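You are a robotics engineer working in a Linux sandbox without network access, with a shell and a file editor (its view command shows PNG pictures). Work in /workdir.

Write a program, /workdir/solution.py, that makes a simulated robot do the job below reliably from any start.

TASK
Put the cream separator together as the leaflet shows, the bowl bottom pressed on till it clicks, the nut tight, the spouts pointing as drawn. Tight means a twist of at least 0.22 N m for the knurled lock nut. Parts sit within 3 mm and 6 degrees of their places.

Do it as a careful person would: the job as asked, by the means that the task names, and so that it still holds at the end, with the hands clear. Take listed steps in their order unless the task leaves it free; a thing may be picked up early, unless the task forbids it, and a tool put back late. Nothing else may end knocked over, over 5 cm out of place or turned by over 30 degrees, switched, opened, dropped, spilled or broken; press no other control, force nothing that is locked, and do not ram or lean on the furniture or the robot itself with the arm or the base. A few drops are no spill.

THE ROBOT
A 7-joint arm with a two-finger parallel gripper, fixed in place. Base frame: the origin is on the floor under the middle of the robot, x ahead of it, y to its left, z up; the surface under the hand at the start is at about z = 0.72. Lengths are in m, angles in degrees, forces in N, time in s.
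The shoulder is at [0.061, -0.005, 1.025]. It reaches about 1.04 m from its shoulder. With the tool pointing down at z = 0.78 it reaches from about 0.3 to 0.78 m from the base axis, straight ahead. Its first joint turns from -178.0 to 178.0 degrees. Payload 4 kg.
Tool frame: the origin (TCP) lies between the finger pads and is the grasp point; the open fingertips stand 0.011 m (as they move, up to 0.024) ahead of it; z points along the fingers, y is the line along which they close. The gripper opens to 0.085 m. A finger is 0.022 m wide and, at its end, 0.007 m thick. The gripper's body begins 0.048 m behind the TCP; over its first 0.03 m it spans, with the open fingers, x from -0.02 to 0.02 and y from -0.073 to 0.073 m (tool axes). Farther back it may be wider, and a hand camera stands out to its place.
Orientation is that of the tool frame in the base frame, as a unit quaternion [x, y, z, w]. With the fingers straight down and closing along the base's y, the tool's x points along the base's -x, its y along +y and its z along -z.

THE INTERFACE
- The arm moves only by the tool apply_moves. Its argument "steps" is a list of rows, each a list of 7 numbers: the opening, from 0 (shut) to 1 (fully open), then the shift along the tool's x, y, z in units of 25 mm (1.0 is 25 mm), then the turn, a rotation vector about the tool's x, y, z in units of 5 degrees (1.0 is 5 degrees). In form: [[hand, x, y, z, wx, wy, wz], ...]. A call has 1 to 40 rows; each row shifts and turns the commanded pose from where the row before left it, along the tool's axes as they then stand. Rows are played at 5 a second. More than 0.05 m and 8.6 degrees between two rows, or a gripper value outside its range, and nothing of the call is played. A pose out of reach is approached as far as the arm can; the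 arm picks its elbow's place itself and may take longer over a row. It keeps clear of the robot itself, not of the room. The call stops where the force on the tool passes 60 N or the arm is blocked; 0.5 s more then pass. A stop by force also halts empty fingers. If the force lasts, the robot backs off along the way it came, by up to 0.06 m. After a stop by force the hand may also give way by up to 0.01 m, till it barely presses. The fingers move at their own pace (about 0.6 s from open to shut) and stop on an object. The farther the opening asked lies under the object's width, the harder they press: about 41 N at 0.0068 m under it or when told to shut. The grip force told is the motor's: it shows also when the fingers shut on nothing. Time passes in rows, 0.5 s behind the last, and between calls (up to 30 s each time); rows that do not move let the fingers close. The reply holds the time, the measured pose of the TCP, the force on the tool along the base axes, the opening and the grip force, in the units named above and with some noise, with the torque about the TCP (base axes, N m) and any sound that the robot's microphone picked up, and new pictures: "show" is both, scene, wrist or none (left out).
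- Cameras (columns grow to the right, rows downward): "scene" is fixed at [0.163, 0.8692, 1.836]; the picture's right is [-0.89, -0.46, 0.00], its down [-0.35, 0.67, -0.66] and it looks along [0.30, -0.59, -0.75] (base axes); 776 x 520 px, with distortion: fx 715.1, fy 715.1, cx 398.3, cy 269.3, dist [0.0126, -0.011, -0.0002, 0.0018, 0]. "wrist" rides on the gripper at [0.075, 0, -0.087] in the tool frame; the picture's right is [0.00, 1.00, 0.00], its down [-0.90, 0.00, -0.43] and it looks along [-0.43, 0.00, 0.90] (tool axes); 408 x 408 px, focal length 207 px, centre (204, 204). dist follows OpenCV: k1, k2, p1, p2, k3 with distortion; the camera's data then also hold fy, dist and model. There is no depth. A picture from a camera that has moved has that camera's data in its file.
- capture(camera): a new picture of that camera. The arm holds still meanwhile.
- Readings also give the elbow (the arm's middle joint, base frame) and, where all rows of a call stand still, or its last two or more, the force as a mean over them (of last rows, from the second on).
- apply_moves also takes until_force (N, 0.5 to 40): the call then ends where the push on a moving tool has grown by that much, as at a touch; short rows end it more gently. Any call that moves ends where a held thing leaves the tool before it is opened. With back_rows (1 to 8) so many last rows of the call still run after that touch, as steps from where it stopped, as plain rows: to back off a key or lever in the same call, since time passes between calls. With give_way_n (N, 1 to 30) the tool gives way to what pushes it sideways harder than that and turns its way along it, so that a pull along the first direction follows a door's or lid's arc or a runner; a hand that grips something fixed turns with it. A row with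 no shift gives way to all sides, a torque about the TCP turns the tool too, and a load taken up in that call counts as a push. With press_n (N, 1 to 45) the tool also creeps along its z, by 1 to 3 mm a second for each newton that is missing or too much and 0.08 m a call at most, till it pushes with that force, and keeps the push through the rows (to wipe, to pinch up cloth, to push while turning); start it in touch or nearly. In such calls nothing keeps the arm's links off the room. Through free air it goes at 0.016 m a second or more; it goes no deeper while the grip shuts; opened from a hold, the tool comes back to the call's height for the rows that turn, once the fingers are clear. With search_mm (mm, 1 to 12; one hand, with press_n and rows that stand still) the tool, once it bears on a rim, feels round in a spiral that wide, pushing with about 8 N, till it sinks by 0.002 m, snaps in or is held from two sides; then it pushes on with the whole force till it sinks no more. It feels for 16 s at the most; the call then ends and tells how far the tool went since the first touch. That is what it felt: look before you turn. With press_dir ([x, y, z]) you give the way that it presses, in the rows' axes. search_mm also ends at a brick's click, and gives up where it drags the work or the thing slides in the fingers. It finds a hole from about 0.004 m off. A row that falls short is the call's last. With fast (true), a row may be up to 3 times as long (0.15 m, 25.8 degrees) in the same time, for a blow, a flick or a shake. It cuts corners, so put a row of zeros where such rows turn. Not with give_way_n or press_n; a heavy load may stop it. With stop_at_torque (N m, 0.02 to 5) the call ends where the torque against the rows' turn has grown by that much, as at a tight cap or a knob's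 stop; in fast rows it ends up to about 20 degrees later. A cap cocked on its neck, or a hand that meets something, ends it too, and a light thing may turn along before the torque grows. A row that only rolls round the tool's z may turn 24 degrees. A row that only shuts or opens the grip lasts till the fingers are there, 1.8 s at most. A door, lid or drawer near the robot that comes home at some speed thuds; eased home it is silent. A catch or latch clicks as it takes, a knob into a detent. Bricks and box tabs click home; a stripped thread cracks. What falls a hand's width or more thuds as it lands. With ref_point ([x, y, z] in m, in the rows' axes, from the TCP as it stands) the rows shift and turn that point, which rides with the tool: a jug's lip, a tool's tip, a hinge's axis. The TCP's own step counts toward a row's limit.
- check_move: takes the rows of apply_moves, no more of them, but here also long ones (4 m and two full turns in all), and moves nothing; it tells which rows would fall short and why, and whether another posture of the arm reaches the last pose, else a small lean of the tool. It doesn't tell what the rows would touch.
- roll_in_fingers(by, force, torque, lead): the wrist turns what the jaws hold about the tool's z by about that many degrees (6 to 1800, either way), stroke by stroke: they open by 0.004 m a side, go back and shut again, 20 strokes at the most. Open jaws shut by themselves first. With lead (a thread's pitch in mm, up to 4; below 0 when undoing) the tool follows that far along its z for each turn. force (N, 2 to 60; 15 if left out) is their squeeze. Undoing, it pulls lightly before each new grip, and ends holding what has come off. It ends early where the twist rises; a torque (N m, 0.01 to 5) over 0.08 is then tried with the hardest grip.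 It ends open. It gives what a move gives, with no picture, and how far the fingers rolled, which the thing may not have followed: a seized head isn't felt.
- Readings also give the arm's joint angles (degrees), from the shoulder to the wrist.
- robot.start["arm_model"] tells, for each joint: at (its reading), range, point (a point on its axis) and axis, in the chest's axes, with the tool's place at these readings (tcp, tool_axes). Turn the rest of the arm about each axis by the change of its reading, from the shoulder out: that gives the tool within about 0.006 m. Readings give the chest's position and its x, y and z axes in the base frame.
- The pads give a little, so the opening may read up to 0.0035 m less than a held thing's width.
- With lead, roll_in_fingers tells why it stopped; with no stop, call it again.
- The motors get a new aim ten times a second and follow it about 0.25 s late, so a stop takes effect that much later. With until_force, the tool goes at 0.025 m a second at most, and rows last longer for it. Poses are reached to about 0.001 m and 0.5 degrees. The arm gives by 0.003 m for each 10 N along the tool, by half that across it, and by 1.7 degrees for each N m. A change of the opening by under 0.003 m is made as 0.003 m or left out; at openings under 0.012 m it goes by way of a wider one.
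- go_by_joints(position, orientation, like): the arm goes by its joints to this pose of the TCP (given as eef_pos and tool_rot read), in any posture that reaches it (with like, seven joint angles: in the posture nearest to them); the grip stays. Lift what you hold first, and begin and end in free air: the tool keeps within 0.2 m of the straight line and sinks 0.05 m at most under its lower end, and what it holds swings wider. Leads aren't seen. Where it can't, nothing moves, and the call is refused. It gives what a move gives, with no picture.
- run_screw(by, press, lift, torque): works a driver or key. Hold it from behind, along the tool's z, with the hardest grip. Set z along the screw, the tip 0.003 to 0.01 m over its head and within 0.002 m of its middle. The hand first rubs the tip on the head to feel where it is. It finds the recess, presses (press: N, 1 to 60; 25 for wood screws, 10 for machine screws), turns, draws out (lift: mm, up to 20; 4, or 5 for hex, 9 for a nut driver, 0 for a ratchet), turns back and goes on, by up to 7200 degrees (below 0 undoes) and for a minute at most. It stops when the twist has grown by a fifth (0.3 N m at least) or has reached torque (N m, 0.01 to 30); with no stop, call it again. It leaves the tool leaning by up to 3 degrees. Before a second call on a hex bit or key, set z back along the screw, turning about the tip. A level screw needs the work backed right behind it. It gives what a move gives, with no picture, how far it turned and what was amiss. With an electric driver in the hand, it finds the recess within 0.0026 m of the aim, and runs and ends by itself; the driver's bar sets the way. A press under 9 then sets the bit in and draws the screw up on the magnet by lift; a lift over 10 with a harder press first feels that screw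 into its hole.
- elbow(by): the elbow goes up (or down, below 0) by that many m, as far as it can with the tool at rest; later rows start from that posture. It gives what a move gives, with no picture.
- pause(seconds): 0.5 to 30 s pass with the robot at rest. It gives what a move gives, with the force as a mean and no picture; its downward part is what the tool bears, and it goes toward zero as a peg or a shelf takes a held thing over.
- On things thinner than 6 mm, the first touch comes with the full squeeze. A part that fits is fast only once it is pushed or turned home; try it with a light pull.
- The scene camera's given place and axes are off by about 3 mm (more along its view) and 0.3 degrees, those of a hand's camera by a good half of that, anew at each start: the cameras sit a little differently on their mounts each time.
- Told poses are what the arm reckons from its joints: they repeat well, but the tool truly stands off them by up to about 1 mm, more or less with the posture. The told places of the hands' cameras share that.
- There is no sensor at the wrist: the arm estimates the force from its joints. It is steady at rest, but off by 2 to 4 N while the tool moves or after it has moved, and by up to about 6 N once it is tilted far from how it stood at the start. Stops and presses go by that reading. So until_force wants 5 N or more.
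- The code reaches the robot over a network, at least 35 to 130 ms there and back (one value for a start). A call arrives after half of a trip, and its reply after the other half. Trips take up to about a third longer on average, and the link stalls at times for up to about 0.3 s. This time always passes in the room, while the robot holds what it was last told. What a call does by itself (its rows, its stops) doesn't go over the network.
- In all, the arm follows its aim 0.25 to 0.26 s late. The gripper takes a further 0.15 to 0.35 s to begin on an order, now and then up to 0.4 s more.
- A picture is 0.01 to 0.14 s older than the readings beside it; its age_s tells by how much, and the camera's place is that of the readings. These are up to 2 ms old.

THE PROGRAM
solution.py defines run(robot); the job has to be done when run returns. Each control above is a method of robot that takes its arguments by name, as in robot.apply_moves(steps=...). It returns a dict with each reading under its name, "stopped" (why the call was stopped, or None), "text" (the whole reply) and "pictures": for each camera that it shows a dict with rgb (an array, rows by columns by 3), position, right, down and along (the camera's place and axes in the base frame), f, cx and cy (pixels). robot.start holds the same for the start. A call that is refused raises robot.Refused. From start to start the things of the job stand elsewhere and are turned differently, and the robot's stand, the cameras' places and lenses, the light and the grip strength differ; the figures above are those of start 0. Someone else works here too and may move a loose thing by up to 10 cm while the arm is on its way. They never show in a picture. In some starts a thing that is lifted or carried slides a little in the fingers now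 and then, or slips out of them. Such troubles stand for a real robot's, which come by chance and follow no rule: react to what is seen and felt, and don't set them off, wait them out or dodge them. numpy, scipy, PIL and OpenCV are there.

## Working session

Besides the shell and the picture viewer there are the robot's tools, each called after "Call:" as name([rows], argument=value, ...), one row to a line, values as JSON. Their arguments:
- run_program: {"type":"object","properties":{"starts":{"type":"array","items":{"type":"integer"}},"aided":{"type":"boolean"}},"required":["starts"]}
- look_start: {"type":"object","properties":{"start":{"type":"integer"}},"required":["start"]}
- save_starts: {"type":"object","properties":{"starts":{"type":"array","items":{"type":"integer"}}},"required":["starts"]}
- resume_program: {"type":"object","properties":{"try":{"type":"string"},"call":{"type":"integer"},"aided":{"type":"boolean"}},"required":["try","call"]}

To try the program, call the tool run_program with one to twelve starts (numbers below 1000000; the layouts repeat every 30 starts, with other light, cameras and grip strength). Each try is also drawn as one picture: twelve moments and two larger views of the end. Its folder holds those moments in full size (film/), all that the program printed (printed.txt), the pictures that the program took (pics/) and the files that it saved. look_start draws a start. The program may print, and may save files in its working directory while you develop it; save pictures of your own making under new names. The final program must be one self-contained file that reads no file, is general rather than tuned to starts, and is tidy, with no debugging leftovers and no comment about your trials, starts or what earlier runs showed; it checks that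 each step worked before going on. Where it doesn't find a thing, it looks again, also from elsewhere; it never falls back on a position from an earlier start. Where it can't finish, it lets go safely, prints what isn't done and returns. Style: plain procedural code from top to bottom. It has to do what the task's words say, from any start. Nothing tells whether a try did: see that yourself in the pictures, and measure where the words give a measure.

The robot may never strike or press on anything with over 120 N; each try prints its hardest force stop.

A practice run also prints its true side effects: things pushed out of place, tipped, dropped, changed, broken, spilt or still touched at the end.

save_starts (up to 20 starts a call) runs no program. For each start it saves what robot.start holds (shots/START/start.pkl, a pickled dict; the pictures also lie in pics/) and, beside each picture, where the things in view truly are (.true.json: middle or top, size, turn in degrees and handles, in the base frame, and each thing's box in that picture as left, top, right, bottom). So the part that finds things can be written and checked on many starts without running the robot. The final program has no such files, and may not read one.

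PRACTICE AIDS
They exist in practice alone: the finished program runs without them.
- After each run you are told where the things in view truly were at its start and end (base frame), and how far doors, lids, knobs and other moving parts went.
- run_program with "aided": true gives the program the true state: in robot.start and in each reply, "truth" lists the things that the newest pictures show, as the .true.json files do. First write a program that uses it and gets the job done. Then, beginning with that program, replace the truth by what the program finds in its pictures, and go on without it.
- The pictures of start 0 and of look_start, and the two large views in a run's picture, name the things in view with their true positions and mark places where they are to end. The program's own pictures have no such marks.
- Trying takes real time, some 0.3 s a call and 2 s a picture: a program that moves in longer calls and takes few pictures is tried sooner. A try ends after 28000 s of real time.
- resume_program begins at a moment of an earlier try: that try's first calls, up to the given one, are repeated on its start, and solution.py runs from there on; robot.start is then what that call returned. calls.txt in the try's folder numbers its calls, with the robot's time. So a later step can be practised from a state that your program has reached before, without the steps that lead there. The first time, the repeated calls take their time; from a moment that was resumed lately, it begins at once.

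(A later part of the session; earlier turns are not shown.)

```bash
cd /workdir/dev; cat src/e_find.py src/f_arm.py
```

```text
def likeness(rgb, tint):
    """From 0 to 1, how well these colours pass for the tint."""
    shade = np.log(rgb + 0.02)
    shade = np.stack([shade[..., 0] - shade[..., 1], shade[..., 2] - shade[..., 1], shade.max(-1)], -1)
    return np.exp(-(((shade - np.clip(shade, *TINTS[tint])) / [0.08, 0.1, 0.25]) ** 2).sum(-1))


def colours_at(points, views, cover):
    """The colours that the views show at those of these points that nothing hides."""
    colours = [np.zeros((0, 3))]
    for view in views:
        free = in_sight(view, points)
        for name, frame in cover:
            free &= ~behind_part(name, frame, points, camera(view)[:3, 3])
        colours.append(sample(view["rgb"], project(view, points)[None])[0][free])
    return np.vstack(colours)


def tint_match(name, frame, views, anyhow):
    """How well the part's colours agree with the views; only its main one counts if it may lie anyhow."""
    match = 1.0
    for radius, height, tint in PARTS[name]["tints"]:
        if tint == PARTS[name]["tints"][0][2] or not anyhow:
            points = apply(frame, circle(radius, height + 0.5, 24) * MM)
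            colours = colours_at(points, views, [] if anyhow else [(name, frame)])
            match *= 0.4 + 0.6 * likeness(np.median(colours, 0), tint) if len(colours) > 3 else 0.8
    return match


def turned_to_mark(name, frame, views, cover=()):
    """Turns a part that is not round about its axis till its lines and its mark agree with the views."""
    part = PARTS[name]
    mark = np.linspace(*part["mark"][:2], 9) * MM
    merits = []
    for angle in range(0, 360, 2):
        turned = frame @ pose(axes=rot_z(angle))
        colours = colours_at(apply(turned, mark), views, [(name, frame)])
        match = (likeness(colours, part["mark"][2]).sum() + 1) / (len(colours) + 4)
        edges = [np.zeros(10)]
        for view in views if match > 0.2 else []:
            profile = edge_profiles(name, turned, view, np.arange(-2.0, 2.1), cover, lines_only=True)
            edges += [profile["strength"].max(1)] if profile else []
        edges = np.concatenate(edges)
        merits.append((np.mean(edges / (edges + 2 * FAINT)) * (0.3 + match), angle))
    return fit(name, frame @ pose(axes=rot_z(max(merits)[1])), views, 1, 1, 1, 1.5, cover)[:2]


def scan(views, corner, size):
    """What the views show in each cell of a box: its colour, and a quadratic form that tells edges by direction."""
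    rows, columns, layers = np.int32(np.array(size) / CELL)
    flat = np.dstack([*np.meshgrid(np.arange(rows), np.arange(columns), indexing="ij"), np.zeros((rows, columns))])
    cells = np.zeros((layers, rows * columns, 10), np.float32)
    for view in views:
        field = ((view["dx"] + 1j * view["dy"]) ** 2).sum(2)
        field /= abs(field) + (1.5 * FAINT) ** 2
        image = np.dstack([cv2.GaussianBlur(np.dstack([field.real, field.imag]), (0, 0), 0.7), view["rgb"]])
        to_box = (inverse(corner) @ camera(view))[:3, :3].T
        for layer in range(layers):
            points = apply(corner, (flat.reshape(-1, 3) + UP * layer) * CELL)
            local = apply(inverse(camera(view)), points)
            shown = np.nonzero((abs(local[:, :2]) < local[:, 2:]).all(1) & (local[:, 2] > 0.05))[0]
            shown = shown[in_sight(view, points[shown])]
            local, (column, row) = local[shown], np.int32(np.rint(project(view, points[shown]))).T
            cosine, sine = image[row, column, :2].T[..., None]
            a, b = (to_box[i] - local[:, i:i + 1] / local[:, 2:] * to_box[2] for i in (0, 1))
            form = (cosine * (paired(b, b) - paired(a, a)) - sine * (paired(a, b) + paired(b, a)))
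            form *= 2 / (a * a + b * b).sum(1, keepdims=True)
            weight = (local * local).sum(1, keepdims=True) ** -2.5
            cells[layer, shown] += weight * np.c_[form, image[row, column, 2:], np.ones(len(shown))]
    cells = (cells[..., :9] / (cells[..., 9:] + 20)).reshape(layers, rows, columns, 9)
    return dict(corner=corner, views=views, edges=cells[..., :6].copy(), rgb=cells[..., 6:].copy())


def paired(a, b):
    return a[..., [0, 1, 2, 0, 0, 1]] * b[..., [0, 1, 2, 1, 2, 2]]


def leanings(tilts):
    """Orientations that lean by these angles to all sides."""
    return [rot_z(side) @ rot([0, np.radians(tilt), 0]) @ rot_z(-side) for tilt in tilts
            for side in np.linspace(0, 360, max(round(38 * np.sin(np.radians(tilt))), 1), endpoint=False)]


def outline_from_above(name, turn):
    """Points in mm on the first two rims of a part that is turned so, and on its flanks if it lies; their directions."""
    part = PARTS[name]
    rims = [circle(*part["rims"][0], 20), circle(*part["rims"][1], 10)]
    points = np.vstack(rims) @ turn.T
    along = np.vstack([np.cross(UP, rim) / np.hypot(*rim[0, :2]) for rim in rims]) @ turn.T
    for radius, low, high in part.get("walls", []) if abs(turn[2, 2]) < 0.6 else []:
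        flank = np.cross(UP, turn[:, 2]) / np.hypot(*turn[:2, 2]) * radius
        axis = np.outer(np.arange(low, high, 5), turn[:, 2])
        points = np.vstack([points, axis + flank, axis - flank])
        along = np.vstack([along, np.tile(turn[:, 2], (2 * len(axis), 1))])
    return points, along


def likely_poses(name, box, rests, tilts, count):
    """The poses in the box, resting between these heights, at which edges and colour are most like the part's."""
    part = PARTS[name]
    low, high = (int((height - box["corner"][2, 3]) / CELL + 0.5) for height in rests)

    def around(cells, point):
        x, y, z = np.int32(np.rint(point / CELL))
        z = np.clip(z, -low, len(cells) - high - 1)
        return cells[low + z:high + z + 1], (-x, -y)

    tinted = np.float32(likeness(box["rgb"], part["tints"][0][2]))
    spots = np.vstack([circle(radius, height, 6) for radius, height, tint in part["tints"]
                       if tint == part["tints"][0][2]])
    frames, merits, layers = [], [], []
    for turn in leanings(tilts):
        foot = -np.array([*middle(name, pose(axes=turn))[:2], extent(name, pose(axes=turn))[0]])
        points, along = outline_from_above(name, turn)
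        edges = colour = 0
        for point, way in zip(points, along):
            cells, shift = around(box["edges"], foot + point * MM)
            edges += np.roll(cells @ np.float32(paired(way, way) * [1, 1, 1, 2, 2, 2]), shift, (1, 2))
        for point in spots @ turn.T:
            colour += np.roll(*around(tinted, foot + point * MM), (1, 2))
        merit = (edges / len(along) + 0.05) * (0.3 + 0.7 * np.minimum(1.3 * colour / len(spots), 1))
        frames.append(pose(foot, turn))
        merits.append(merit.max(0))
        layers.append(merit.argmax(0))
    merit, best = np.max(merits, 0), np.argmax(merits, 0)
    peaks = sorted(zip(*np.nonzero(merit == maximum_filter(merit, 7))), key=lambda cell: -merit[cell])[:count]
    return [box["corner"] @ shifted(frames[best[cell]], np.array([*cell, low + layers[best[cell]][cell]]) * CELL)
            for cell in peaks]


def candidates(name, box, rests, tilts, known=None):
    """Poses at which the box may hold this part, each with a merit from 0 to 1.

    With a list of the things whose places are known, the part may lie anyhow between them.
    """
    found, anyhow = [], known is not None
    for guess in likely_poses(name, box, rests, tilts, 20 if anyhow else 12 if PARTS[name]["radius"] < 0.026 else 6):
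        if any(np.linalg.norm((middle(name, guess) - middle(*other))[:2]) < 0.7 * PARTS[other[0]]["radius"]
               for other in known or []):
            continue
        cover = [other for other in known or [] if apart(other[1], guess) < 0.16]
        showing = [view for view in box["views"] if in_sight(view, apply(guess, PARTS[name]["points"])).mean() > 0.3]
        showing = sorted(showing, key=lambda view: apart(camera(view), guess))[:4]
        level = pose(middle(name, guess) - UP * PARTS[name]["height"] / 2)
        starts = [(guess, 6), (level, 2)] if lean(guess) < 20 else [(guess, 6), (guess, 3)]
        frame, score, edges = max((fit(name, start, showing, 3, 3, tilt, 0, cover) for start, tilt in starts),
                                  key=lambda result: result[1])
        match = tint_match(name, frame, showing[:3], anyhow) * min(len(edges) / 2 if anyhow else 1, 1)
        if "mark" in PARTS[name] and score * match > 0.25:
            frame, score = turned_to_mark(name, frame, showing, cover)
        lowest = extent(name, frame)[0]
        astray = max(abs(lowest - np.clip(lowest, *rests)) - 0.005, 0)
        found.append((score * match * np.exp(-(astray / 0.005) ** 2), frame))
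    return [(merit, frame) for merit, frame in found if merit > 0.25]


def find_parts(names, box):
    """Shares out the round things in the box among these parts; gives each one's pose, or None."""
    places, entries = [], []
    for name in dict.fromkeys(names):
        rests = TABLE + np.array(PARTS[name]["rests"]) * MM
        entries += [(merit, name, frame) for merit, frame in candidates(name, box, rests, (0, 9, 18))]
    for merit, name, frame in sorted(entries, key=lambda entry: -entry[0]):
        for place in places:
            first, (_, there) = next(iter(place.items()))
            if apart(frame, there) < 0.9 * max(PARTS[name]["radius"], PARTS[first]["radius"]):
                place.setdefault(name, (merit, frame))
                break
        else:
            places.append({name: (merit, frame)})
    merits = np.array([[place.get(name, [0])[0] for place in places] + [0.01] * len(names) for name in names])
    chosen = linear_sum_assignment(merits, maximize=True)[1]
    return [places[i][name][1] if i < len(places) else None for name, i in zip(names, chosen)]


def find_leaflet(views, base):
    """The middle of the leaflet's lower edge, with x to its back, from where white paper borders on darker things."""
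    width, back, up = SHEET
    corners = np.array([(0, -width / 2, 0), (0, width / 2, 0), (back, width / 2, up), (back, -width / 2, up)])
    sides = list(zip(corners, np.roll(corners, -1, 0)))
    outline = np.vstack([np.linspace(a, b, 12)[1:-1] for a, b in sides])
    inward = np.repeat([corners.mean(0) - (a + b) / 2 for a, b in sides], 10, 0)
    inward /= np.linalg.norm(inward, axis=1, keepdims=True)
    papers = []
    for view in views:
        paper = cv2.morphologyEx(cv2.blur(view["rgb"].min(2), (3, 3)), cv2.MORPH_CLOSE, np.ones((7, 7)))
        paper[int(len(paper) * (1 if view["tool"] is None else 0.56)):] = np.nan
        paper[0] = paper[-1] = paper[:, 0] = paper[:, -1] = np.nan
        papers.append(paper)
    random = np.random.default_rng(0)
    trials = random.uniform([-0.45, -0.5, -0.6], [-0.1, 0.5, 0.6], (20000, 3))
    for band in (0.025, 0.015, 0.01, 0.006, 0.004):
        points = np.vstack([outline + band * inward, outline - band * inward])
        turned = np.exp(1j * (trials[:, 2:] + np.pi)) * (points[:, 0] + 1j * points[:, 1])
        local = np.dstack([turned.real + trials[:, :1], turned.imag + trials[:, 1:2], 0 * turned.real + points[:, 2]])
        merit = 0
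        for view, paper in zip(views, papers):
            inner, outer = np.split(sample(paper, project(view, apply(base, local))), 2, 1)
            merit += np.nansum(np.clip(inner - outer, -0.12, 0.12) * inner, 1) * (3 if view["tool"] is None else 1)
        best = trials[np.argsort(-merit)[:60]]
        trials = np.vstack([best, best.repeat(40, 0) + random.normal(size=(2400, 3)) * band / 2 * [1, 1, 4]])
    return base @ pose([*best[0, :2], 0], rot_z(180 + np.degrees(best[0, 2])))
def arm_at(angles):
    """The tool's pose at these joint angles, and a point on each joint's axis with that axis."""
    model = STATE["robot"].start["arm_model"]
    frame, points, axes = pose(STATE["reading"]["chest position"]), [], []
    for angle, at, point, axis in zip(angles, model["at"], np.array(model["point"]), np.array(model["axis"])):
        points.append(apply(frame, point))
        axes.append(frame[:3, :3] @ axis)
        turn = rot(axis / np.linalg.norm(axis) * np.radians(angle - at))
        frame = frame @ pose(point - turn @ point, turn)
    return frame @ pose(model["tcp"], np.transpose(model["tool_axes"])), np.array(points), np.array(axes)


def joints_for(target):
    """Joint angles that reach this pose with the elbow up, or None."""
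    reach = np.linalg.norm(apply(target, -WRIST * UP) - SHOULDER)
    if not 0.27 < reach < 0.722:
        return None
    angles = np.array([bearing(target), 35, 0, 75, 0, 65, wrap(heading(target @ DOWN) - bearing(target))])
    for _ in range(40):
        frame, points, axes = arm_at(angles)
        error = np.r_[target[:3, 3] - frame[:3, 3], 0.3 * rotvec(target[:3, :3] @ frame[:3, :3].T)]
        if np.linalg.norm(error) < 3e-4:
            angles = wrap(angles)
            low, high = np.transpose(STATE["robot"].start["arm_model"]["range"])
            return angles if (angles > low + 4).all() and (angles < high - 4).all() else None
        slope = np.r_[np.cross(axes, frame[:3, 3] - points).T, 0.3 * axes.T] * [1, 1, 0, 1, 1, 1, 1]
        step = np.degrees(slope.T @ np.linalg.solve(slope @ slope.T + 1e-4 * np.eye(6), error))
        angles = angles + step * min(1, 25 / abs(step).max())
    return None


def bearing(frame):
    """The direction in which the shoulder sees this place."""
    return np.degrees(np.arctan2(frame[1, 3] - SHOULDER[1], frame[0, 3] - SHOULDER[0]))


def hand_over(place, tilt=0, turn=0):
    """The tool at this place with the camera on its outer side, leaning outward and turned by so much."""
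    return pose(place, rot_z(bearing(pose(place))) @ rot([0, -np.radians(tilt), 0]) @ rot_z(turn)) @ DOWN


def in_reach(frame):
    """The same pose, drawn in towards the shoulder or pushed out from it as far as the arm needs."""
    outward = rot_z(bearing(frame))[:, 0]
    for shift in sorted(np.arange(-0.3, 0.15, 0.02), key=abs):
        if joints_for(shifted(frame, outward * shift)) is not None:
            return shifted(frame, outward * shift)
    return None


def hand_balls(width):
    """Balls (x, y, z, radius) in the tool frame that fill the fingers, the gripper, its camera and the wrist."""
    tip, gap = fingertip(width) / MM, width / 2 / MM
    finger = [(x, gap + 3.7, tip - back, 4) for x in (-7.5, 0, 7.5) for back in (3.7, 11, 19)]
    finger += [(x, gap + 8, tip - 30, 8) for x in (-4, 4)]
    finger += [(0, gap + 19, tip - 46, 14), (0, 0.55 * gap + 36, tip - 65, 14), (0, 50, -82, 18)]
    body = [(0, 0, -88, 38), (0, 0, -125, 42), (80, 0, -97, 34), (45, 0, -128, 30)]
    body += [(0, 0, z, 48) for z in (-170, -210, -250, -290)]
    return np.array(finger + [(x, -y, z, r) for x, y, z, r in finger] + body) * MM


def part_balls(name, grip):
    """Small balls in the tool frame around a part that the hand holds."""
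    rings = [circle(radius, height, 16) + [x, 0, 0] for x, radius, low, high in PARTS[name]["bulk"]
             for height in (low, (low + high) / 2, high)]
    points = apply(grip, np.vstack([np.zeros(3), *rings]) * MM)
    return np.c_[points, np.full(len(points), MM)]


def room_around(centres, radii, skip=()):
    """How near each of these sets of balls comes to the table, the leaflet, the wall and the things."""
    gap = np.where(radii > 0.01, centres[..., 2] - TABLE - TRAY, 1.0)
    for thing in STATE["things"] + STATE["racks"]:
        if thing["frame"] is not None and not any(thing is other for other in skip):
            x, y, z = np.moveaxis(apply(inverse(thing["frame"]), centres), 2, 0) / MM
            for offset, radius, low, high in PARTS[thing["name"]]["bulk"]:
                out, over = np.hypot(x - offset, y) - radius, np.maximum(low - z, z - high)
                distance = np.hypot(np.maximum(out, 0), np.maximum(over, 0)) + np.minimum(np.maximum(out, over), 0)
                gap = np.minimum(gap, distance * MM)
    if STATE["leaflet"] is not None:
        width, back, up = SHEET
        x, y, z = np.moveaxis(apply(inverse(STATE["leaflet"]), centres), 2, 0)
        gap = np.minimum(gap, np.max([(z * back - x * up) / np.hypot(back, up), abs(y) - width / 2, z - up], 0) - 0.008)
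        gap = np.minimum(gap, WALL - apply(inverse(STATE["table"]), centres)[..., 1])
    return (gap - radii).min(1)


def clearance(tools, balls, skip=()):
    """The room around these balls in the tool frame at each of these poses of the tool."""
    tools = np.asarray(tools)
    return room_around(np.einsum("pij,nj->pni", tools[:, :3, :3], balls[:, :3]) + tools[:, None, :3, 3],
                       balls[:, 3], skip)


def hand_clearance(tools, width=None):
    """The room around the hand and what it holds at each of these poses."""
    balls, held = hand_balls(width or STATE["reading"]["width"]), STATE["held"]
    if held:
        balls = np.vstack([balls, part_balls(held["name"], STATE["grip"])])
    return clearance(tools, balls, [held])


def forearm_clearance(postures):
    joints = np.array([arm_at(angles)[1] for angles in postures])
    return room_around(np.linspace(joints[:, 3], joints[:, 5], 7, axis=1), np.full(7, 0.055))


def reachable(targets):
    """Whether the arm reaches all these poses with its forearm clear."""
    for target in targets:
        angles = joints_for(target)
        if angles is None or forearm_clearance([angles])[0] < 0.005:
            return False
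    return True


def call(control, **arguments):
    """Uses one of the robot's controls and keeps its reading; a refusal counts as a stop."""
    try:
        STATE["reading"] = getattr(STATE["robot"], control)(**arguments)
    except STATE["robot"].Refused as refusal:
        STATE["reading"] = dict(STATE["reading"], stopped=f"refused: {refusal}", heard=None)
    STATE["sounds"] += STATE["reading"].get("heard") or ""
    return STATE["reading"]


def tool():
    return pose(STATE["reading"]["eef_pos"], Rotation.from_quat(STATE["reading"]["tool_rot"]).as_matrix())


def still(rows):
    return [[STATE["opening"], 0, 0, 0, 0, 0, 0]] * rows


def look():
    reading = call("apply_moves", steps=still(1), show="wrist")
    return make_view(reading["pictures"]["wrist"], tool(), reading["width"])


def set_opening(width):
    opening = float(np.clip(width / SPAN, 0, 1))
    if opening != STATE["opening"]:
        STATE["opening"] = opening
        call("apply_moves", steps=still(2))


def move(target, pace=0.03, **options):
    """Goes straight to this pose in rows of at most this length; tells why it was stopped, or None."""
    for _ in range(2):
        start = STATE["aim"]
        way, turn = target[:3, 3] - start[:3, 3], rotvec(start[:3, :3].T @ target[:3, :3])
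        count = int(min(max(np.linalg.norm(way) / pace, np.degrees(np.linalg.norm(turn)) / 6), 39)) + 1
        rows = [[STATE["opening"], *(way @ start[:3, :3] @ rot(turn * i / count) / count / 0.025),
                 *(np.degrees(turn) / count / 5)] for i in range(count)]
        stopped = call("apply_moves", steps=np.array(rows).tolist(), **options)["stopped"]
        share = np.clip((tool() - start)[:3, 3] @ way / (way @ way + 1e-12), 0, 1) if stopped else 1
        STATE["aim"] = pose(start[:3, 3] + share * way, start[:3, :3] @ rot(share * turn))
        if np.linalg.norm((tool() - STATE["aim"])[:3, 3]) < 0.004:
            break
        STATE["aim"] = tool()
        if stopped:
            break
    return stopped


def rise(by, pace=0.03, **options):
    return move(shifted(STATE["aim"], UP * by), pace, **options)


def back_off():
    """Goes straight up till the hand, with what it holds or else wide open, is clear of everything."""
    heights = np.arange(0.04, 0.2, 0.01)
    room = hand_clearance([shifted(tool(), UP * height) for height in heights], None if STATE["held"] else SPAN)
    return rise(heights[np.argmax(room >= min(0.012, room.max()))], 0.02)


def feel(control, **arguments):
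    """Uses a control that finds its own way, and goes on from where it ends."""
    reading = call(control, **arguments)
    STATE["aim"] = tool()
    return reading


def swing(target, angles):
    orientation = Rotation.from_matrix(target[:3, :3]).as_quat()
    stopped = call("go_by_joints", position=target[:3, 3].tolist(), orientation=orientation.tolist(),
                   like=angles.tolist())["stopped"]
    STATE["aim"] = tool() if stopped else target
    return stopped


def travel(target):
    """Goes to a pose in free air by the lowest way that is clear; tells why it did not get there, or None."""
    if target is None or hand_clearance([target])[0] < -0.002:
        return "there is no room for the hand"
    start, ways = tool(), []
    for height in (0, 0.9, 0.96, 1.02, 1.08, 1.14, 1.2):
        stops = [in_reach(at_height(end, height)) for end in (start, target) if height > end[2, 3] + 0.01] + [target]
        angles = [None if stop is None else joints_for(stop) for stop in stops]
        if all(a is not None for a in angles):
            legs = zip([STATE["reading"]["joint angles"]] + angles, angles)
            postures = np.vstack([np.linspace(a, b, 30) for a, b in legs])
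            path = np.array([arm_at(posture)[0] for posture in postures])
            room = np.minimum(hand_clearance(path), forearm_clearance(postures))
            near_ends = [room[i] + 0.1 * np.linalg.norm(path[:, :2, 3] - path[i, :2, 3], axis=1) for i in (0, -1)]
            ways.append(((room - np.minimum(np.min(near_ends, 0), 0.025)).min(), stops, angles))
            if ways[-1][0] > -0.003:
                break
    spare, stops, angles = max(ways, key=lambda way: way[0], default=(-1, [], []))
    if spare < -0.015:
        return "there is no clear way"
    for stop, like in zip(stops, angles):
        stopped = swing(stop, like)
        if stopped:
            return stopped
    return None
```

```bash
cd /workdir/dev; cat src/g_plan.py src/h_look.py
```

```text
def thing_named(name):
    return next(thing for thing in STATE["things"] if thing["name"] == name)


def tower():
    """The base and the parts that are on it."""
    return [thing for thing in STATE["things"] if thing["done"]]


def tower_top():
    return max(thing["frame"][2, 3] + PARTS[thing["name"]]["height"] for thing in tower())


def seat_of(thing):
    """Where the part belongs: on the part that takes it and, within their play, on the separator's axis."""
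    seat = SEATS[thing["name"]]
    place, bowl = thing_named(seat["on"])["frame"][:2, 3], thing_named("bowl bottom")
    if bowl["done"]:
        drift = bowl["frame"][:2, 3] - place
        place = place + drift * MM / max(np.linalg.norm(drift), MM)
    discs = sum(other["name"] == thing["name"] and other is not thing for other in tower())
    return pose([*place, TABLE + (seat["height"] + discs * DISC_STEP) * MM],
                rot_z(heading(thing_named("base")["frame"]) + seat.get("points", 0)))


def on_tower(thing):
    return apart(thing["frame"], thing_named("base")["frame"]) < 0.03 and thing["frame"][2, 3] > TABLE + 0.06


def holds(frame, grip, tilt, side):
    """Poses of the tool, in the frame of a part that lies so, that grip it at this tilt from all around."""
    waist = np.array([0, side * grip.get("wall", 0), grip["waist"]]) * MM
    found = []
    for turn in range(0, 360, 10):
        hold = pose(axes=rot_z(turn)) @ pose(waist, rot([0, -np.radians(tilt), 0])) @ DOWN
        lower_corner = -np.clip(14 * (frame @ hold)[2, 0], -5, 5)
        found.append(hold @ pose(-np.array([lower_corner, 0, fingertip(grip["width"] * MM) / MM - grip["depth"]]) * MM))
    return np.array(found)


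def approach(frame, target):
    """The direction from which the tool comes to this pose to grip a part that lies so."""
    way = frame[:3, 2] if lean(frame) < 25 else UP - target[:3, 2]
    return way / np.linalg.norm(way)


def crowding(gap):
    """The cost of passing things this closely."""
    return np.where(gap < 0.001, 55 - 4 * gap / MM, 6 * np.maximum(1 - gap / 0.02, 0) ** 2)


def twisting(tools):
    """The cost of turning the camera away from the hand's outer side."""
    return np.array([(wrap(heading(at @ DOWN) - bearing(at)) / 100) ** 2 for at in tools])


def clearance_at_tower(tools, width, thing):
    """The room for the hand at the separator, which only its fingers may come close to."""
    balls = hand_balls(width)
    body = clearance(tools, balls[balls[:, 3] > 0.02], [thing])
    return np.where(body < 0.001, body, clearance(tools, balls, tower() + [thing]))


def plan_seating(thing, grip, hold):
    """How to turn the seat's frame for a part held in this way: the cost and the part's pose, or None."""
    seat = seat_of(thing)
    slant = lean(hold @ DOWN)
    if slant > SEATS[thing["name"]].get("slant", 30) + 12:
        return None
    over = max(tower_top() - seat[2, 3], 0) + 0.035
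    turns = [0] if "points" in SEATS[thing["name"]] else np.arange(0, 360, 15) + bearing(seat) - heading(seat)
    frames = np.array([seat @ pose(axes=rot_z(turn)) for turn in turns])
    tools = frames @ hold
    costs = crowding(clearance_at_tower(tools, grip["width"] * MM, thing)) + twisting(tools) + slant / 10
    for i in np.argsort(costs):
        if costs[i] < 55 and reachable([tools[i], shifted(tools[i], UP * over)]):
            return costs[i], frames[i]
    return None


def plan_setting_down(thing, grip, hold):
    """Where to let go of a part held in this way so that it comes to stand in the open: cost and pose, or None."""
    name = thing["name"]
    balls = np.vstack([hand_balls((grip["width"] + grip["play"]) * MM), part_balls(name, inverse(hold))])
    spots = apply(STATE["table"], np.array([(x, y, 0.02) for x in np.arange(-0.2, 0.12, 0.05)
                                            for y in np.arange(-0.45, 0.46, 0.05)]))
    room = room_around(spots[:, None], np.zeros(1), [thing]) - PARTS[name]["radius"]
    remote = np.linalg.norm(spots[:, :2] - thing["frame"][:2, 3], axis=1)
    spot_costs = 8 * np.exp(-room / 0.04) + 4 * remote
    frames, costs = [], []
    for tilt in (0, 20, -20, 40, -40, 55, -55, 180):
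        frame = pose(axes=rot(hold[:3, 1] * np.radians(tilt)))
        heights = apply(frame @ hold, balls[:, :3])[:, 2] - balls[:, 3] - 0.006 * (balls[:, 3] > 0.01)
        drop = extent(name, frame)[0] - heights.min()
        for i in np.argsort(spot_costs)[:16] if drop < 0.04 and lean(frame @ hold @ DOWN) < 80 else []:
            place = [*spots[i, :2], TABLE + TRAY - heights.min()]
            frames += [pose(place, rot_z(turn)) @ frame for turn in range(0, 360, 20)]
            costs += 18 * [12 + abs(tilt) / 8 + drop / 0.008 + spot_costs[i]]
    if not frames:
        return None
    tools = np.array(frames) @ hold
    costs = costs + crowding(clearance(tools, balls, [thing])) + twisting(tools)
    for i in np.argsort(costs)[:60]:
        if costs[i] < 55 and reachable([tools[i], shifted(tools[i], UP * 0.06)]):
            return costs[i], frames[i]
    return None


def fingertips(grip):
    """The corners of the area in the tool frame that the fingertips sweep as they take this grip."""
    return np.array([(x, side * y * MM, fingertip(grip["width"] * MM)) for x in (-0.0112, 0.0112) for side in (-1, 1)
                     for y in (grip["width"] / 2, (grip["width"] + grip["play"]) / 2 + 9)])


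def ground_gap(thing, tools, corners, views):
    """How far these corners of the tool stay over the table, or over a mat where the views show no wood."""
    points = np.vstack([apply(at, corners) for at in tools])
    spots = np.c_[points[:, :2], np.full(len(points), TABLE + TRAY)]
    votes = np.zeros(len(points))
    for view in views if points[:, 2].min() < TABLE + TRAY + 0.003 else []:
        free = in_sight(view, spots) & ~behind_part(thing["name"], thing["frame"], spots, camera(view)[:3, 3])
        colours = sample(view["rgb"], project(view, spots)[None])[0] + 0.02
        votes += free * np.sign(colours[:, 0] / colours[:, 1] - 1.04)
    return (points[:, 2] - TABLE - TRAY * (votes <= 0)).reshape(len(tools), -1).min(1)


def cost_of_taking(thing, grip, tools, views):
    """What speaks against gripping the part with the tool at each of these poses."""
    width = (grip["width"] + grip["play"]) * MM
    racks = [rack for rack in STATE["racks"] if apart(rack["frame"], thing["frame"]) < 0.007]
    gaps = []
    for back in (0, 0.03, 0.06):
        poses = [shifted(at, approach(thing["frame"], at) * back) for at in tools]
        gaps.append(clearance_at_tower(poses, width, thing) if on_tower(thing) else
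                    clearance(poses, hand_balls(width), [thing] + racks))
    costs = crowding(np.min(gaps, 0)) + crowding(8 * ground_gap(thing, tools, fingertips(grip), views))
    costs += twisting(tools) + [lean(at @ DOWN) / 10 for at in tools]
    if any(rack["name"] == "rails" for rack in racks):
        costs += 60 * (tools[:, :3, 1] @ STATE["table"][:3, 1]) ** 2
    for tried in thing["tried"]:
        costs += 4 * np.maximum(tools[:, :3, 0] @ tried[:3, 0], 0) ** 8
    return costs


def plan_grip(thing, views):
    """The grip, and the tool's pose in the part's frame, that suit best both taking the part and placing it."""
    frame = thing["frame"]
    options = []
    for rank, grip in enumerate(GRIPS[thing["name"]]):
        for tilt in (0, 10, 20, 30, -15, -30, *range(45, 181, 15), *range(-45, -180, -15)):
            near_enough = abs(tilt) <= grip["slant"] and abs(abs(tilt) - lean(frame)) < 72
            for side in ((1, -1) if "wall" in grip else (1,)) if near_enough else ():
                around = holds(frame, grip, tilt, side)
                costs = cost_of_taking(thing, grip, frame @ around, views) + 2 * rank
                options += [(cost, grip, hold, (rank, tilt, side)) for cost, hold in zip(costs, around)]
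    least, best, ends = 75, (None, None), {}
    for cost, grip, hold, kind in sorted(options, key=lambda option: option[0]):
        target = frame @ hold
        if cost + ends.get(kind, 0) < least and reachable([target, shifted(target, approach(frame, target) * 0.07)]):
            end = plan_seating(thing, grip, hold) or plan_setting_down(thing, grip, hold) or [99]
            if "mark" not in PARTS[thing["name"]] or end[0] == 99:
                ends[kind] = end[0]
            if cost + end[0] < least:
                least, best = cost + end[0], (grip, hold)
    return best
def cover_for(thing):
    """The other things near this one, which may hide some of it."""
    return [(other["name"], other["frame"]) for other in STATE["things"]
            if other is not thing and other["frame"] is not None and apart(other["frame"], thing["frame"]) < 0.15]


def look_from(place, tilt=0):
    """A picture with the hand at this place, or as far over it as it needs for room."""
    for extra in np.arange(0, 0.25, 0.03):
        target = in_reach(hand_over(place + UP * extra, tilt))
        if target is not None and hand_clearance([target])[0] > 0.025 and reachable([target]):
            return [look()] if travel(target) is None else []
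    return []


def look_around(place, height):
    """Pictures of a place from four sides."""
    views = []
    for out, left, tilt in ((-0.13, 0, 20), (-0.04, -0.1, 10), (0.04, 0, 0), (-0.04, 0.1, 10)):
        views += look_from([*place[:2], height] + rot_z(bearing(pose(place))) @ [out, left, 0], tilt)
    return views


def sweep(shift=0.0):
    """Pictures of the whole table, in two rows from its right to its left."""
    views = []
    for front, right, tilt in ((0.15, -0.13, 0), (0.15, -0.38, 0), (-0.02, -0.36, 15), (-0.04, -0.1, 15),
                               (-0.04, 0.12, 15), (-0.02, 0.33, 15), (0.15, 0.35, 0), (0.15, 0.11, 0)):
        views += look_from(apply(STATE["table"], np.array([front + shift, right - shift, 0.27])), tilt)
    return views


def note_racks():
    """Notes the pegs and rails that the parts start on; the grid of pegs has a spare one in its far corner."""
    for thing in STATE["things"]:
        frame, rack = thing["frame"], PARTS[thing["name"]].get("rack")
        if rack and frame is not None and abs(frame[2, 3] - TABLE - rack * MM) < 0.006:
            name = "rails" if thing["name"] == "rubber ring" else "peg"
            STATE["racks"].append(dict(name=name, frame=pose([*frame[:2, 3], TABLE])))
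    discs = [thing["frame"] for thing in STATE["things"] if thing["name"] == "cone disc" and thing["frame"] is not None]
    if discs:
        corner = np.min([(inverse(STATE["table"]) @ frame)[:2, 3] for frame in discs], 0)
        STATE["racks"].append(dict(name="peg", frame=STATE["table"] @ pose([*corner, 0])))


def scan_table(views):
    return scan(views, STATE["table"] @ pose([-0.36, -0.63, 0]), (0.63, 1.26, 0.12))


def scan_around(views, place, low, high):
    return scan(views, pose([place[0] - 0.16, place[1] - 0.16, low]), (0.32, 0.32, high - low))


def best_of(found, least):
    merit, frame = max(found, key=lambda candidate: candidate[0], default=(0, None))
    return frame if merit > least else None


def survey():
    """Finds the base, then looks over the table around it and finds the leaflet and the parts."""
    views, base = [], None
    for x, y in ((0.45, 0.1), (0.45, -0.15), (0.35, 0.35), (0.55, 0.0), (0.35, -0.3)):
        views += look_from([x, y, 1.03], 8)
        if views:
            calibrate(views)
            box = scan(views, pose([0.25, -0.45, TABLE]), (0.6, 0.95, 0.1))
            base = best_of(candidates("base", box, (TABLE, TABLE), (0,)), SEEN)
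        if base is not None:
            break
    else:
        return "the base was not found"
    STATE["table"] = pose([*base[:2, 3], TABLE], rot_z(heading(base)))
    scene = make_view(STATE["robot"].start["pictures"]["scene"])
    STATE["leaflet"] = find_leaflet(views + [scene], STATE["table"])
    for shift in (0, 0.06):
        views += sweep(shift)
        calibrate(views)
        frames = find_parts(["base"] + ORDER, scan_table(views))
        STATE["leaflet"] = find_leaflet(views + [scene], STATE["table"])
        if all(frame is not None for frame in frames):
            break
    for thing, frame in zip(STATE["things"], frames):
        thing["frame"] = frame
    base = thing_named("base")["frame"] = base if frames[0] is None else frames[0]
    STATE["table"] = pose([*base[:2, 3], TABLE], rot_z(heading(base)))
    STATE["survey"] = views
    note_racks()
    return None


def compare(name, guess, views, narrow, wide, cover=()):
    """Fits the part where it is expected and also freely: the better pose, its score, and whether it was expected."""
    near, near_score, _ = fit(name, guess, views, *narrow, 0, cover)
    free, free_score, _ = max((fit(name, guess, views, *np.multiply(wide, scale), 0, cover) for scale in (0.4, 1)),
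                              key=lambda result: result[1])
    return (near, near_score, True) if near_score > free_score - 0.07 else (free, free_score, False)


def refit_lying(thing, views, shift, tilt):
    """Fits a thing that lies about; takes it to lie level on the table, a mat or its rack if that fits as well."""
    name, cover, spin = thing["name"], cover_for(thing), 2 * ("mark" in PARTS[thing["name"]])
    frame, score, _ = fit(name, thing["frame"], views, shift, 2, tilt, spin, cover)
    if lean(frame) < 20:
        levels = [TABLE, TABLE + TRAY, TABLE + PARTS[name].get("rack", 0) * MM, seat_of(thing)[2, 3]]
        guess = pose([*frame[:2, 3], min(levels, key=lambda z: abs(z - frame[2, 3]))], rot_z(heading(frame)))
        flat, flat_score, _ = fit(name, guess, views, 1.5, 0.2, 0.2, spin / 2, cover)
        if flat_score > score - 0.04:
            frame, score = flat, flat_score
    if score > SEEN:
        thing["frame"] = shifted(frame, UP * max(TABLE - extent(name, frame)[0], 0))
    return score > SEEN


def refit_held(view):
    """Measures where the held part sits in the hand, in which it may have slid or swung."""
    thing = STATE["held"]
    name, expected = thing["name"], view["tool"] @ STATE["grip"]
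    frame, score, _ = compare(name, expected, [view], (1, 0.8, 0.4), (3, 6, 8))
    if score < 0.5:
        pads = view["tool"] @ pose(UP * 0.015)
        guesses = [expected @ pose(-UP * slide) for slide in np.arange(0.01, PARTS[name]["height"] / 2 + 0.015, 0.01)]
        guesses += [pads @ pose(axes=rot([0, swing, 0])) @ inverse(pads) @ expected for swing in (-0.5, -0.25, 0.25, 0.5)]
        other, other_score, _ = max((fit(name, guess, [view], 3, 5, 6) for guess in guesses), key=lambda f: f[1])
        if other_score > score + 0.08:
            frame, score = other, other_score
    if score > 0.3:
        thing["frame"], STATE["grip"] = frame, inverse(view["tool"]) @ frame
    return score > 0.3


def move_tower(change):
    for thing in tower():
        thing["frame"] = change @ thing["frame"]


def refit_support(support, view):
    """Measures the part of the separator that is to take the held one."""
    cover = [(STATE["held"]["name"], view["tool"] @ STATE["grip"])] + cover_for(support)
    old = pose(support["frame"][:3, 3], rot_z(heading(support["frame"])))
    frame, score, _ = fit(support["name"], old, [view], 2, 0.2, 0.1, support["name"] == "base", cover)
    shift = (frame - old)[:3, 3] * [1, 1, 0]
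    if score > SEEN and np.linalg.norm(shift) > 0.0025:
        move_tower(pose(shift))
    elif score > SEEN:
        support["frame"] = shifted(frame, -shift / 2)
    return score > SEEN


def find_tower():
    """Looks for the separator after it has been moved, and moves all its parts along."""
    mark = [thing for thing in tower() if PARTS[thing["name"]]["radius"] > 0.05][-1]
    name, old = mark["name"], mark["frame"]
    views = []
    for height in (0.16, 0.24):
        views += look_around(old[:3, 3], tower_top() + height)
        box = scan_around(views, old[:3, 3], old[2, 3], old[2, 3] + PARTS[name]["height"] + 0.01)
        frame = best_of(candidates(name, box, (old[2, 3], old[2, 3]), (0,)), 0.25)
        if frame is not None:
            turn = wrap(heading(frame) - heading(old)) * ("mark" in PARTS[name])
            move_tower(pose([*frame[:2, 3], 0], rot_z(turn)) @ pose([*-old[:2, 3], 0]))
            return True
    return False


def sits_at(thing, seat, views):
    """Whether the views show the part in this seat; notes where they show it."""
    name, thing["frame"] = thing["name"], seat
    frame, score, expected = compare(name, seat, views, (1, 1, 0.5), (3, 5, 6), cover_for(thing))
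    close = apart(frame, seat) < 0.0028 and (frame - seat)[2, 3] < 0.003 and lean(frame) * PARTS[name]["radius"] < 0.13
    seated = score > SEEN and (expected or close)
    thing["frame"] = pose([*frame[:2, 3], seat[2, 3]], rot_z(heading(seat))) if seated else frame
    return seated


def find_among(thing, box, rests, others):
    """Looks for the part in the box, whichever way up it lies among these other things."""
    known = [(other["name"], other["frame"]) for other in others if other["frame"] is not None]
    leans = [range(0, 49, 12), range(60, 97, 12), range(108, 181, 12)][:2 if "reversible" in PARTS[thing["name"]] else 3]
    thing["frame"] = best_of([found for tilts in leans for found in candidates(thing["name"], box, rests, tilts, known)],
                             SEEN)
    return thing["frame"] is not None


def find_on_tower(thing):
    """Looks whether the part has come to lie in its seat, or askew over it."""
    seat = seat_of(thing)
    top = max(tower_top(), seat[2, 3])
    views = look_around(seat[:3, 3], top + PARTS[thing["name"]]["height"] + 0.04)
    if sits_at(thing, seat, views):
        thing["seated"] = thing["name"] != "bowl bottom"
        return True
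    box = scan_around(views, seat[:3, 3], seat[2, 3] - 0.006, top + PARTS[thing["name"]]["height"] + 0.03)
    return find_among(thing, box, (seat[2, 3] - 0.003, top), [])


def find_again(thing):
    """Looks for a part around where it was last, on the separator if it was lost there, then all over the table."""
    last, thing["frame"], thing["seated"] = thing["frame"], None, False
    set_opening(SPAN)
    for shift in (None, 0.03, -0.03) if last is not None else (0.03, -0.03):
        views = look_around(last[:3, 3], 0.93) if shift is None else sweep(shift)
        box = scan_around(views, last[:3, 3], TABLE, TABLE + 0.14) if shift is None else scan_table(views)
        if find_among(thing, box, (TABLE, TABLE + 0.033), STATE["things"]):
            STATE["survey"] += views
            return True
        if shift is None and apart(last, seat_of(thing)) < 0.06 and find_on_tower(thing):
            return True
    return False
```

```bash
cd /workdir/dev; cat src/i_steps.py; cat hook.py build.sh off.py t15.py t20.py
```

```text
def gripping():
    """Whether something keeps the jaws from shutting as far as they are told to."""
    return STATE["reading"]["width"] > STATE["opening"] * SPAN + 0.0013


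def open_for(grip):
    set_opening((grip["width"] + grip["play"]) * MM)


def let_go():
    STATE["held"]["frame"] = tool() @ STATE["grip"]
    open_for(STATE["jaws"])
    STATE["held"] = None


def hand_for(frame):
    return frame @ inverse(STATE["grip"])


def grasp(thing):
    """Looks closely at the part and grips it; tells what went wrong, or None."""
    name, views = thing["name"], []
    for extra, shift, tilt in ((0.06, 2.5, 5), (0, 1, 3)):
        grip, hold = plan_grip(thing, STATE["survey"] + views)
        if grip is None:
            return "there is no way to grip it"
        open_for(grip)
        target = thing["frame"] @ hold
        way = approach(thing["frame"], target)
        sunk = extent(name, thing["frame"])[1] - apply(target, fingertips(grip))[:, 2].min()
        near = (max(sunk, 0) + 0.012) / way[2]
        above = in_reach(shifted(target, way * (near + extra)))
        close_by = views and above is not None and np.allclose(tool()[:3, :3], above[:3, :3], atol=0.4)
        trouble = move(above) if close_by and apart(tool(), above) < 0.05 else travel(above)
        if trouble:
            return trouble
        views.append(look())
        if not refit_lying(thing, views[-1:], shift, tilt) or not refit_lying(thing, views, 1, 2):
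            return "it is not where it was"
    target = thing["frame"] @ hold
    thing["tried"].append(target)
    above = shifted(target, way * (near - 0.007))
    move(above)
    if move(target, 0.005, until_force=7) and (tool() - target)[:3, 3] @ way > 0.0035:
        move(above)
        return "the fingers met something"
    set_opening((grip["width"] - SQUEEZE) * MM)
    if not gripping():
        open_for(grip)
        move(above)
        return "the fingers missed it"
    STATE.update(held=thing, jaws=grip, grip=inverse(tool()) @ thing["frame"])
    return None


def lift(thing):
    """Lifts the gripped part clear and measures it in the hand; tells what went wrong, or None."""
    way = thing["frame"][:3, 2] if lean(thing["frame"]) < 25 else UP
    trouble = move(shifted(tool(), way * 0.03), 0.008) or back_off()
    return trouble or (None if gripping() and refit_held(look()) else "it is not in the hand")


def set_down(thing):
    """Lets go of the held part on a free stretch of the table; tells what is to be done about it."""
    plan = plan_setting_down(thing, STATE["jaws"], inverse(STATE["grip"]))
    trouble = travel(shifted(hand_for(plan[1]), UP * 0.06)) if plan else "there is no place to set it down"
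    if trouble:
        return trouble
    move(hand_for(plan[1]), 0.005, until_force=7)
    let_go()
    return "it was set down to be taken anew"


def carry_over_seat(thing):
    """Brings the held part beside its seat and measures both; tells what went wrong, or None."""
    name = thing["name"]
    for found_anew in (False, True):
        plan = plan_seating(thing, STATE["jaws"], inverse(STATE["grip"]))
        if plan is None:
            return set_down(thing)
        seat = plan[1]
        STATE["turn"] = pose(axes=rot_z(heading(seat) - heading(seat_of(thing))))
        aside = (seat - hand_for(seat) @ STATE["eye"])[:3, 3] * [1, 1, 0]
        hover = shifted(at_height(seat, tower_top() + 0.035), aside / np.linalg.norm(aside) * PARTS[name]["radius"])
        trouble = travel(in_reach(hand_for(hover)))
        if trouble:
            return trouble
        view = look()
        if not gripping() or not refit_held(view):
            return "it is not in the hand"
        if refit_support(thing_named(SEATS[name]["on"]), view) or found_anew:
            return None
        if not find_tower():
            return "the separator was not found"


def lower(thing):
    """Lowers the held part into its seat by feel; tells what went wrong, or None."""
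    name = thing["name"]
    seat = seat_of(thing) @ STATE["turn"]
    mouth = TABLE + SEATS[name]["mouth"] * MM
    trouble = move(hand_for(at_height(seat, tower_top() + 0.016)))
    if trouble or not gripping() or not refit_held(look()):
        return trouble or "it is not in the hand"
    tips = apply(inverse(STATE["grip"]), fingertips(STATE["jaws"]))[:, 2].min()
    lowest = seat[2, 3] + SEATS[name].get("floor", -100) * MM - tips
    end = max(lowest, seat[2, 3] - 0.006)
    stages = [(height, 0.005) for height in (tower_top() + 0.008, mouth + 0.003) if height > end] + [(end, 0.002)]
    STATE["sounds"] = ""
    touched = any(move(hand_for(at_height(seat, height)), pace, until_force=7) for height, pace in stages)
    for _ in range(2):
        if not gripping():
            return "it is not in the hand"
        if (tool() @ STATE["grip"])[2, 3] < max(lowest, seat[2, 3]) + 0.003:
            return None if touched or name != "bowl bottom" else "there is nothing under it"
        feel("apply_moves", steps=still(10), press_n=10, search_mm=3, press_dir=list(tool()[:3, :3].T @ -UP))
        move(at_height(STATE["aim"], hand_for(at_height(seat, end))[2, 3]), 0.002, until_force=7)
    return "it did not go into its seat"


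def press_home(bowl):
    """Presses the held bowl bottom on till it clicks; tells what went wrong, or None."""
    for deeper in (0, 0, 0.003):
        feel("apply_moves", steps=still(12), press_n=45, press_dir=list(tool()[:3, :3].T @ -UP))
        if deeper:
            rise(-deeper, 0.001)
        if "snap" in STATE["sounds"] or "click" in STATE["sounds"]:
            bowl["fast"] = True
            return None
    return "it did not click"


def put(thing):
    """Seats the held part and lets go of it; tells what went wrong, or None."""
    trouble = carry_over_seat(thing) or lower(thing) or (press_home(thing) if thing["name"] == "bowl bottom" else None)
    if not trouble:
        let_go()
    return trouble


def check(thing, seat):
    """Takes the hand away and looks, from all sides if in doubt, whether the part sits in this seat."""
    top = max(tower_top(), seat[2, 3] + PARTS[thing["name"]]["height"])
    rise(0.03, 0.01)
    rise(max(top + 0.04 - tool()[2, 3], 0.005))
    seated = sits_at(thing, seat, [look()]) or sits_at(thing, seat, look_around(seat[:3, 3], top + 0.04))
    return None if seated else "it does not sit right"


def tighten(nut):
    """Screws down the nut that sits on its thread; tells what went wrong, or None."""
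    grip, seat = GRIPS[nut["name"]][0], seat_of(nut)
    place = seat[:3, 3] + UP * (0.004 + fingertip(grip["width"] * MM))
    open_for(grip)
    trouble = travel(hand_over(place + UP * 0.025))
    if trouble:
        return trouble
    move(hand_over(place), 0.005, until_force=7)
    if nut["fast"]:
        feel("roll_in_fingers", by=-400, force=40, lead=-NUT_PITCH)
    for _ in range(6):
        stopped = feel("roll_in_fingers", by=1800, force=15, torque=NUT_TWIST, lead=NUT_PITCH)["stopped"]
        if stopped and "torque" in stopped:
            nut["fast"] = True
            return check(nut, shifted(seat, -UP * NUT_TRAVEL * MM))
        height = max(tool()[2, 3], place[2] - (NUT_TRAVEL + 2) * MM)
        move(pose([*place[:2], height], rot_z(heading(tool() @ DOWN))) @ DOWN, 0.005)
    return "it did not get tight"


def point(spout):
    """Turns a seated spout till it points as drawn; tells what went wrong, or None."""
    name, seat = spout["name"], seat_of(spout)
    over = apply(seat, np.array([0.06, 0, PARTS[name]["height"] + 0.07])) - rot_z(bearing(seat))[:, 0] * 0.06
    for _ in range(4):
        frame, score = turned_to_mark(name, spout["frame"], look_from(over, 10), cover_for(spout))
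        if score < SEEN:
            return "it does not sit right"
        spout["frame"] = pose(spout["frame"][:3, 3], rot_z(heading(frame)))
        if abs(wrap(heading(frame) - heading(seat))) < 2.5:
            return None
        trouble = grasp(spout)
        if trouble:
            return trouble
        off = wrap(heading(spout["frame"]) - heading(seat))
        for turn in np.linspace(off, 0, int(abs(off) / 8) + 2):
            move(hand_for(seat @ pose(UP * MM, rot_z(turn))), 0.003, until_force=10)
        move(hand_for(shifted(seat, -UP * MM)), 0.002, until_force=7)
        let_go()
        trouble = check(spout, seat)
        if trouble:
            return trouble
    return "it does not point as drawn"


def one_go(thing):
    """Does all that is still to do for this part; tells what went wrong, or None."""
    name, trouble = thing["name"], None
    if not thing["seated"] and not thing["fast"]:
        trouble = None if STATE["held"] else grasp(thing) or lift(thing)
        trouble = trouble or put(thing) or check(thing, seat_of(thing))
    if name == "bowl bottom" and thing["fast"]:
        thing["frame"] = seat_of(thing) if trouble else thing["frame"]
        return None
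    if name == "lock nut":
        return trouble or tighten(thing)
    return trouble or (point(thing) if "points" in SEATS[name] else None)


def mount(thing):
    """Brings the part to its place, starting over after a mishap; tells why it could not, or None."""
    trouble = "it was not found" if thing["frame"] is None else None
    for _ in range(12):
        held_before = STATE["held"]
        if trouble and not held_before and not thing["fast"] and not find_again(thing):
            return "it was not found"
        trouble = one_go(thing)
        if trouble is None:
            thing["done"] = True
            return None
        print(f"{thing['name']}: {trouble}")
        if STATE["held"] and not gripping():
            let_go()
            thing["frame"] = at_height(thing["frame"], TABLE)
        back_off()
        if STATE["held"] and held_before:
            set_down(thing)
            back_off()
    return trouble


def withdraw():
    """Sets down what the hand still holds, and takes the hand away from the work."""
    if STATE["held"]:
        set_down(STATE["held"])
    if STATE["held"]:
        move(at_height(tool(), TABLE), 0.005, until_force=7)
        let_go()
    back_off()
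    travel(in_reach(hand_over(tool()[:3, 3] + rot_z(bearing(tool())) @ [-0.15, 0, 0])))


def run(robot):
    prepare_parts()
    things = [dict(name=name, frame=None, seated=False, fast=False, done=name == "base", tried=[])
              for name in ["base"] + ORDER]
    STATE.update(robot=robot, reading=robot.start, things=things, racks=[], mount=np.eye(4), leaflet=None,
                 held=None, opening=1.0, sounds="")
    STATE["aim"] = tool()
    trouble = survey()
    for thing in things[1:]:
        trouble = trouble or mount(thing)
    withdraw()
    left = [thing["name"] for thing in things if not thing["done"]]
    print(f"Not done: {', '.join(left)} ({trouble})." if trouble else "The separator is put together.")


# ---- development logging ----
import pickle as _pk, time as _tm
_L=[];_N=[0];_T={}
def _f(f): return f"({f[0,3]*1000:.1f},{f[1,3]*1000:.1f},{f[2,3]*1000:.1f})l{lean(f):.1f}h{heading(f):.0f}"
def _say(*a): _L.append(('say',' '.join(str(x) for x in a)))
def _slim(r): return {k:({c:{a:b for a,b in p.items() if a!='rgb'} for c,p in v.items()} if k=='pictures' and v else v) for k,v in r.items()}
_call=call
def call(control,**a):
    r=_call(control,**a);_N[0]+=1
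    _L.append(('call',_N[0],control,a,_slim(r)))
    return r
_mv=make_view
def make_view(*a,**k): return dict(_mv(*a,**k),n=_N[0])
_fit=fit
def fit(name,guess,views,*a,**k):
    r=_fit(name,guess,views,*a,**k)
    if not _T.get('quiet'): _L.append(('fit',name,guess,[v.get('n') for v in views],a,k,r[0],r[1],STATE['mount']))
    return r
def _wrap(n,quiet=False,res=lambda r:r,always=False):
    f=globals()[n]
    def g(*a,**k):
        q=_T.get('quiet');_T['quiet']=quiet or q
        nm=a[0]['name'] if a and isinstance(a[0],dict) and 'name' in a[0] else a[0] if a and isinstance(a[0],str) else ''
        if not quiet: _L.append(('enter',n,nm,_N[0],_pk.dumps({x:y for x,y in STATE.items() if x not in('robot','reading','survey')})))
        t=_tm.process_time();r=f(*a,**k);_T['quiet']=q
        if not q or always: _say(n,nm,'->',res(r),f'cpu {_tm.process_time()-t:.1f}')
        if n in('mount','survey'): _pk.dump(_L,open('log.pkl','wb'))
        return r
    globals()[n]=g
for _n in 'survey grasp lift put set_down check tighten point find_again find_on_tower find_tower sits_at mount'.split(): _wrap(_n)
_wrap('calibrate',True);_wrap('find_parts',True,lambda r:[None if f is None else _f(f) for f in r]);_wrap('find_leaflet',True,_f)
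_wrap('plan_grip',True,lambda r:None if r[0] is None else f"w{r[0]['width']} d{r[0]['depth']} "+_f(r[1]@DOWN))
_wrap('plan_setting_down',True,lambda r:r and (round(float(r[0]),1),_f(r[1])))
_wrap('turned_to_mark',True,lambda r:(_f(r[0]),round(heading(r[0]),1),round(r[1],2)))
_wrap('candidates',True,lambda r:[(round(float(m),2),_f(f)) for m,f in sorted(r,key=lambda c:-c[0])[:3]])
_run=run
def run(robot):
    _L.append(('call',0,'start',{},_slim(robot.start)))
    try: _run(robot)
    finally: _pk.dump(_L,open('log.pkl','wb'))
#!/bin/sh
# build.sh [extra files]: concatenates the sources (and development hooks) into solution.py
cd /workdir/dev
python3 - "$@" <<'P'
import glob,sys
t='\n\n\n'.join(open(f).read().strip('\n') for f in sorted(glob.glob('src/*.py')))+'\n'
for f in sys.argv[1:]: t+=open(f).read()
open('/workdir/solution.py','w').write(t);compile(t,'s','exec')
P
"""offline helper: restore(run,start,what,index) loads the logged STATE"""
from rd import *
class _R: pass
def restore(run,s,what='take',name=None,k=0):
    d,L=rlog(run,s);W,R=views_of(d,L)
    es=[e for e in L if e[0]=='enter' and e[1]==what and name in(None,e[2])];e=es[k]
    STATE.update(pickle.loads(e[4]));r=_R();r.start=R[min(R)];STATE.update(robot=r,reading=R[e[3]])
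    first=[x[3] for x in L if x[0]=='enter' and x[1]=='mount']
    ns=[n for n in R if R[n].get('pictures') and n>0 and n<=(first[0] if first else 999)]
    STATE['survey']=[W[n] for n in ns]
    return d,L,W,R,e[3]
from off import *
import time
def truth_of(s):
    return [tpose(t) for t in json.load(open(f'/workdir/shots/{int(s)%30}/pics/000_scene.true.json'))['things'] if NM.get(t['name'],t['name']) in PARTS]
for a in sys.argv[1:]:
    run,s=a.split(':');d,L,W,R,n=restore(int(run),s,'mount');vs=STATE['survey'][:9];t=time.time()
    box=scan(vs,STATE['table']@pose([-0.36,-0.63,0]),(0.63,1.26,0.12));t1=time.time()
    _c=candidates;C={}
    def candidates(n,*a,**k): C[n]=_c(n,*a,**k);return C[n]
    import vis;vis.candidates=candidates
    fs=find_parts(['base']+ORDER,box);vis.candidates=candidates=_c;T=truth_of(s);o=[]
    for nm,f in zip(['base']+ORDER,fs):
        if f is None: o.append(nm+' MISSING');continue
        c=lambda g:apply(g,UP*PARTS[nm]['height']/2);e=[np.linalg.norm(c(f)-c(g))*1000 for m,g in T if m==nm]
        m=[m for m,g in C[nm] if g is f][0];rival=max([m for m,g in C[nm] if all(h is None or apart(g,h)>0.01 for k,h in zip(['base']+ORDER,fs) if k==nm)]+[0])
        if not e or min(e)>5 or m<0.45 or m-rival<0.1: o.append(f"{nm} e{min(e+[999]):.0f} m{m:.2f}/{rival:.2f} l{lean(f):.0f}")
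    print(a,f'{t1-t:.0f}+{time.time()-t1:.0f}s',o,flush=True)
"""offline plan test: plan every part of logged runs, upright and in fallen poses"""
from off import *
import time
def fresh(run,s,name):
    d,L,W,R,n=restore(run,s,'mount',name)
    for t in STATE['things']: t.update(tried=[],seated=False,fast=False)
    STATE['sounds']='';return next(t for t in STATE['things'] if t['name']==name and not t['done'])
if __name__=='__main__':
  for s in sys.argv[1:]:
    o=[]
    for nm in dict.fromkeys(ORDER):
        th=fresh(19,s,nm);t=time.time();g,h=plan_grip(th,STATE['survey'])
        o.append(f"{nm[:8]}:"+('NONE' if g is None else f"d{g['depth']}/{lean(h@DOWN):.0f}"+('' if plan_seating(th,g,h) else 'SD'))+f"({time.time()-t:.1f})")
    print(s,*o,flush=True)
```

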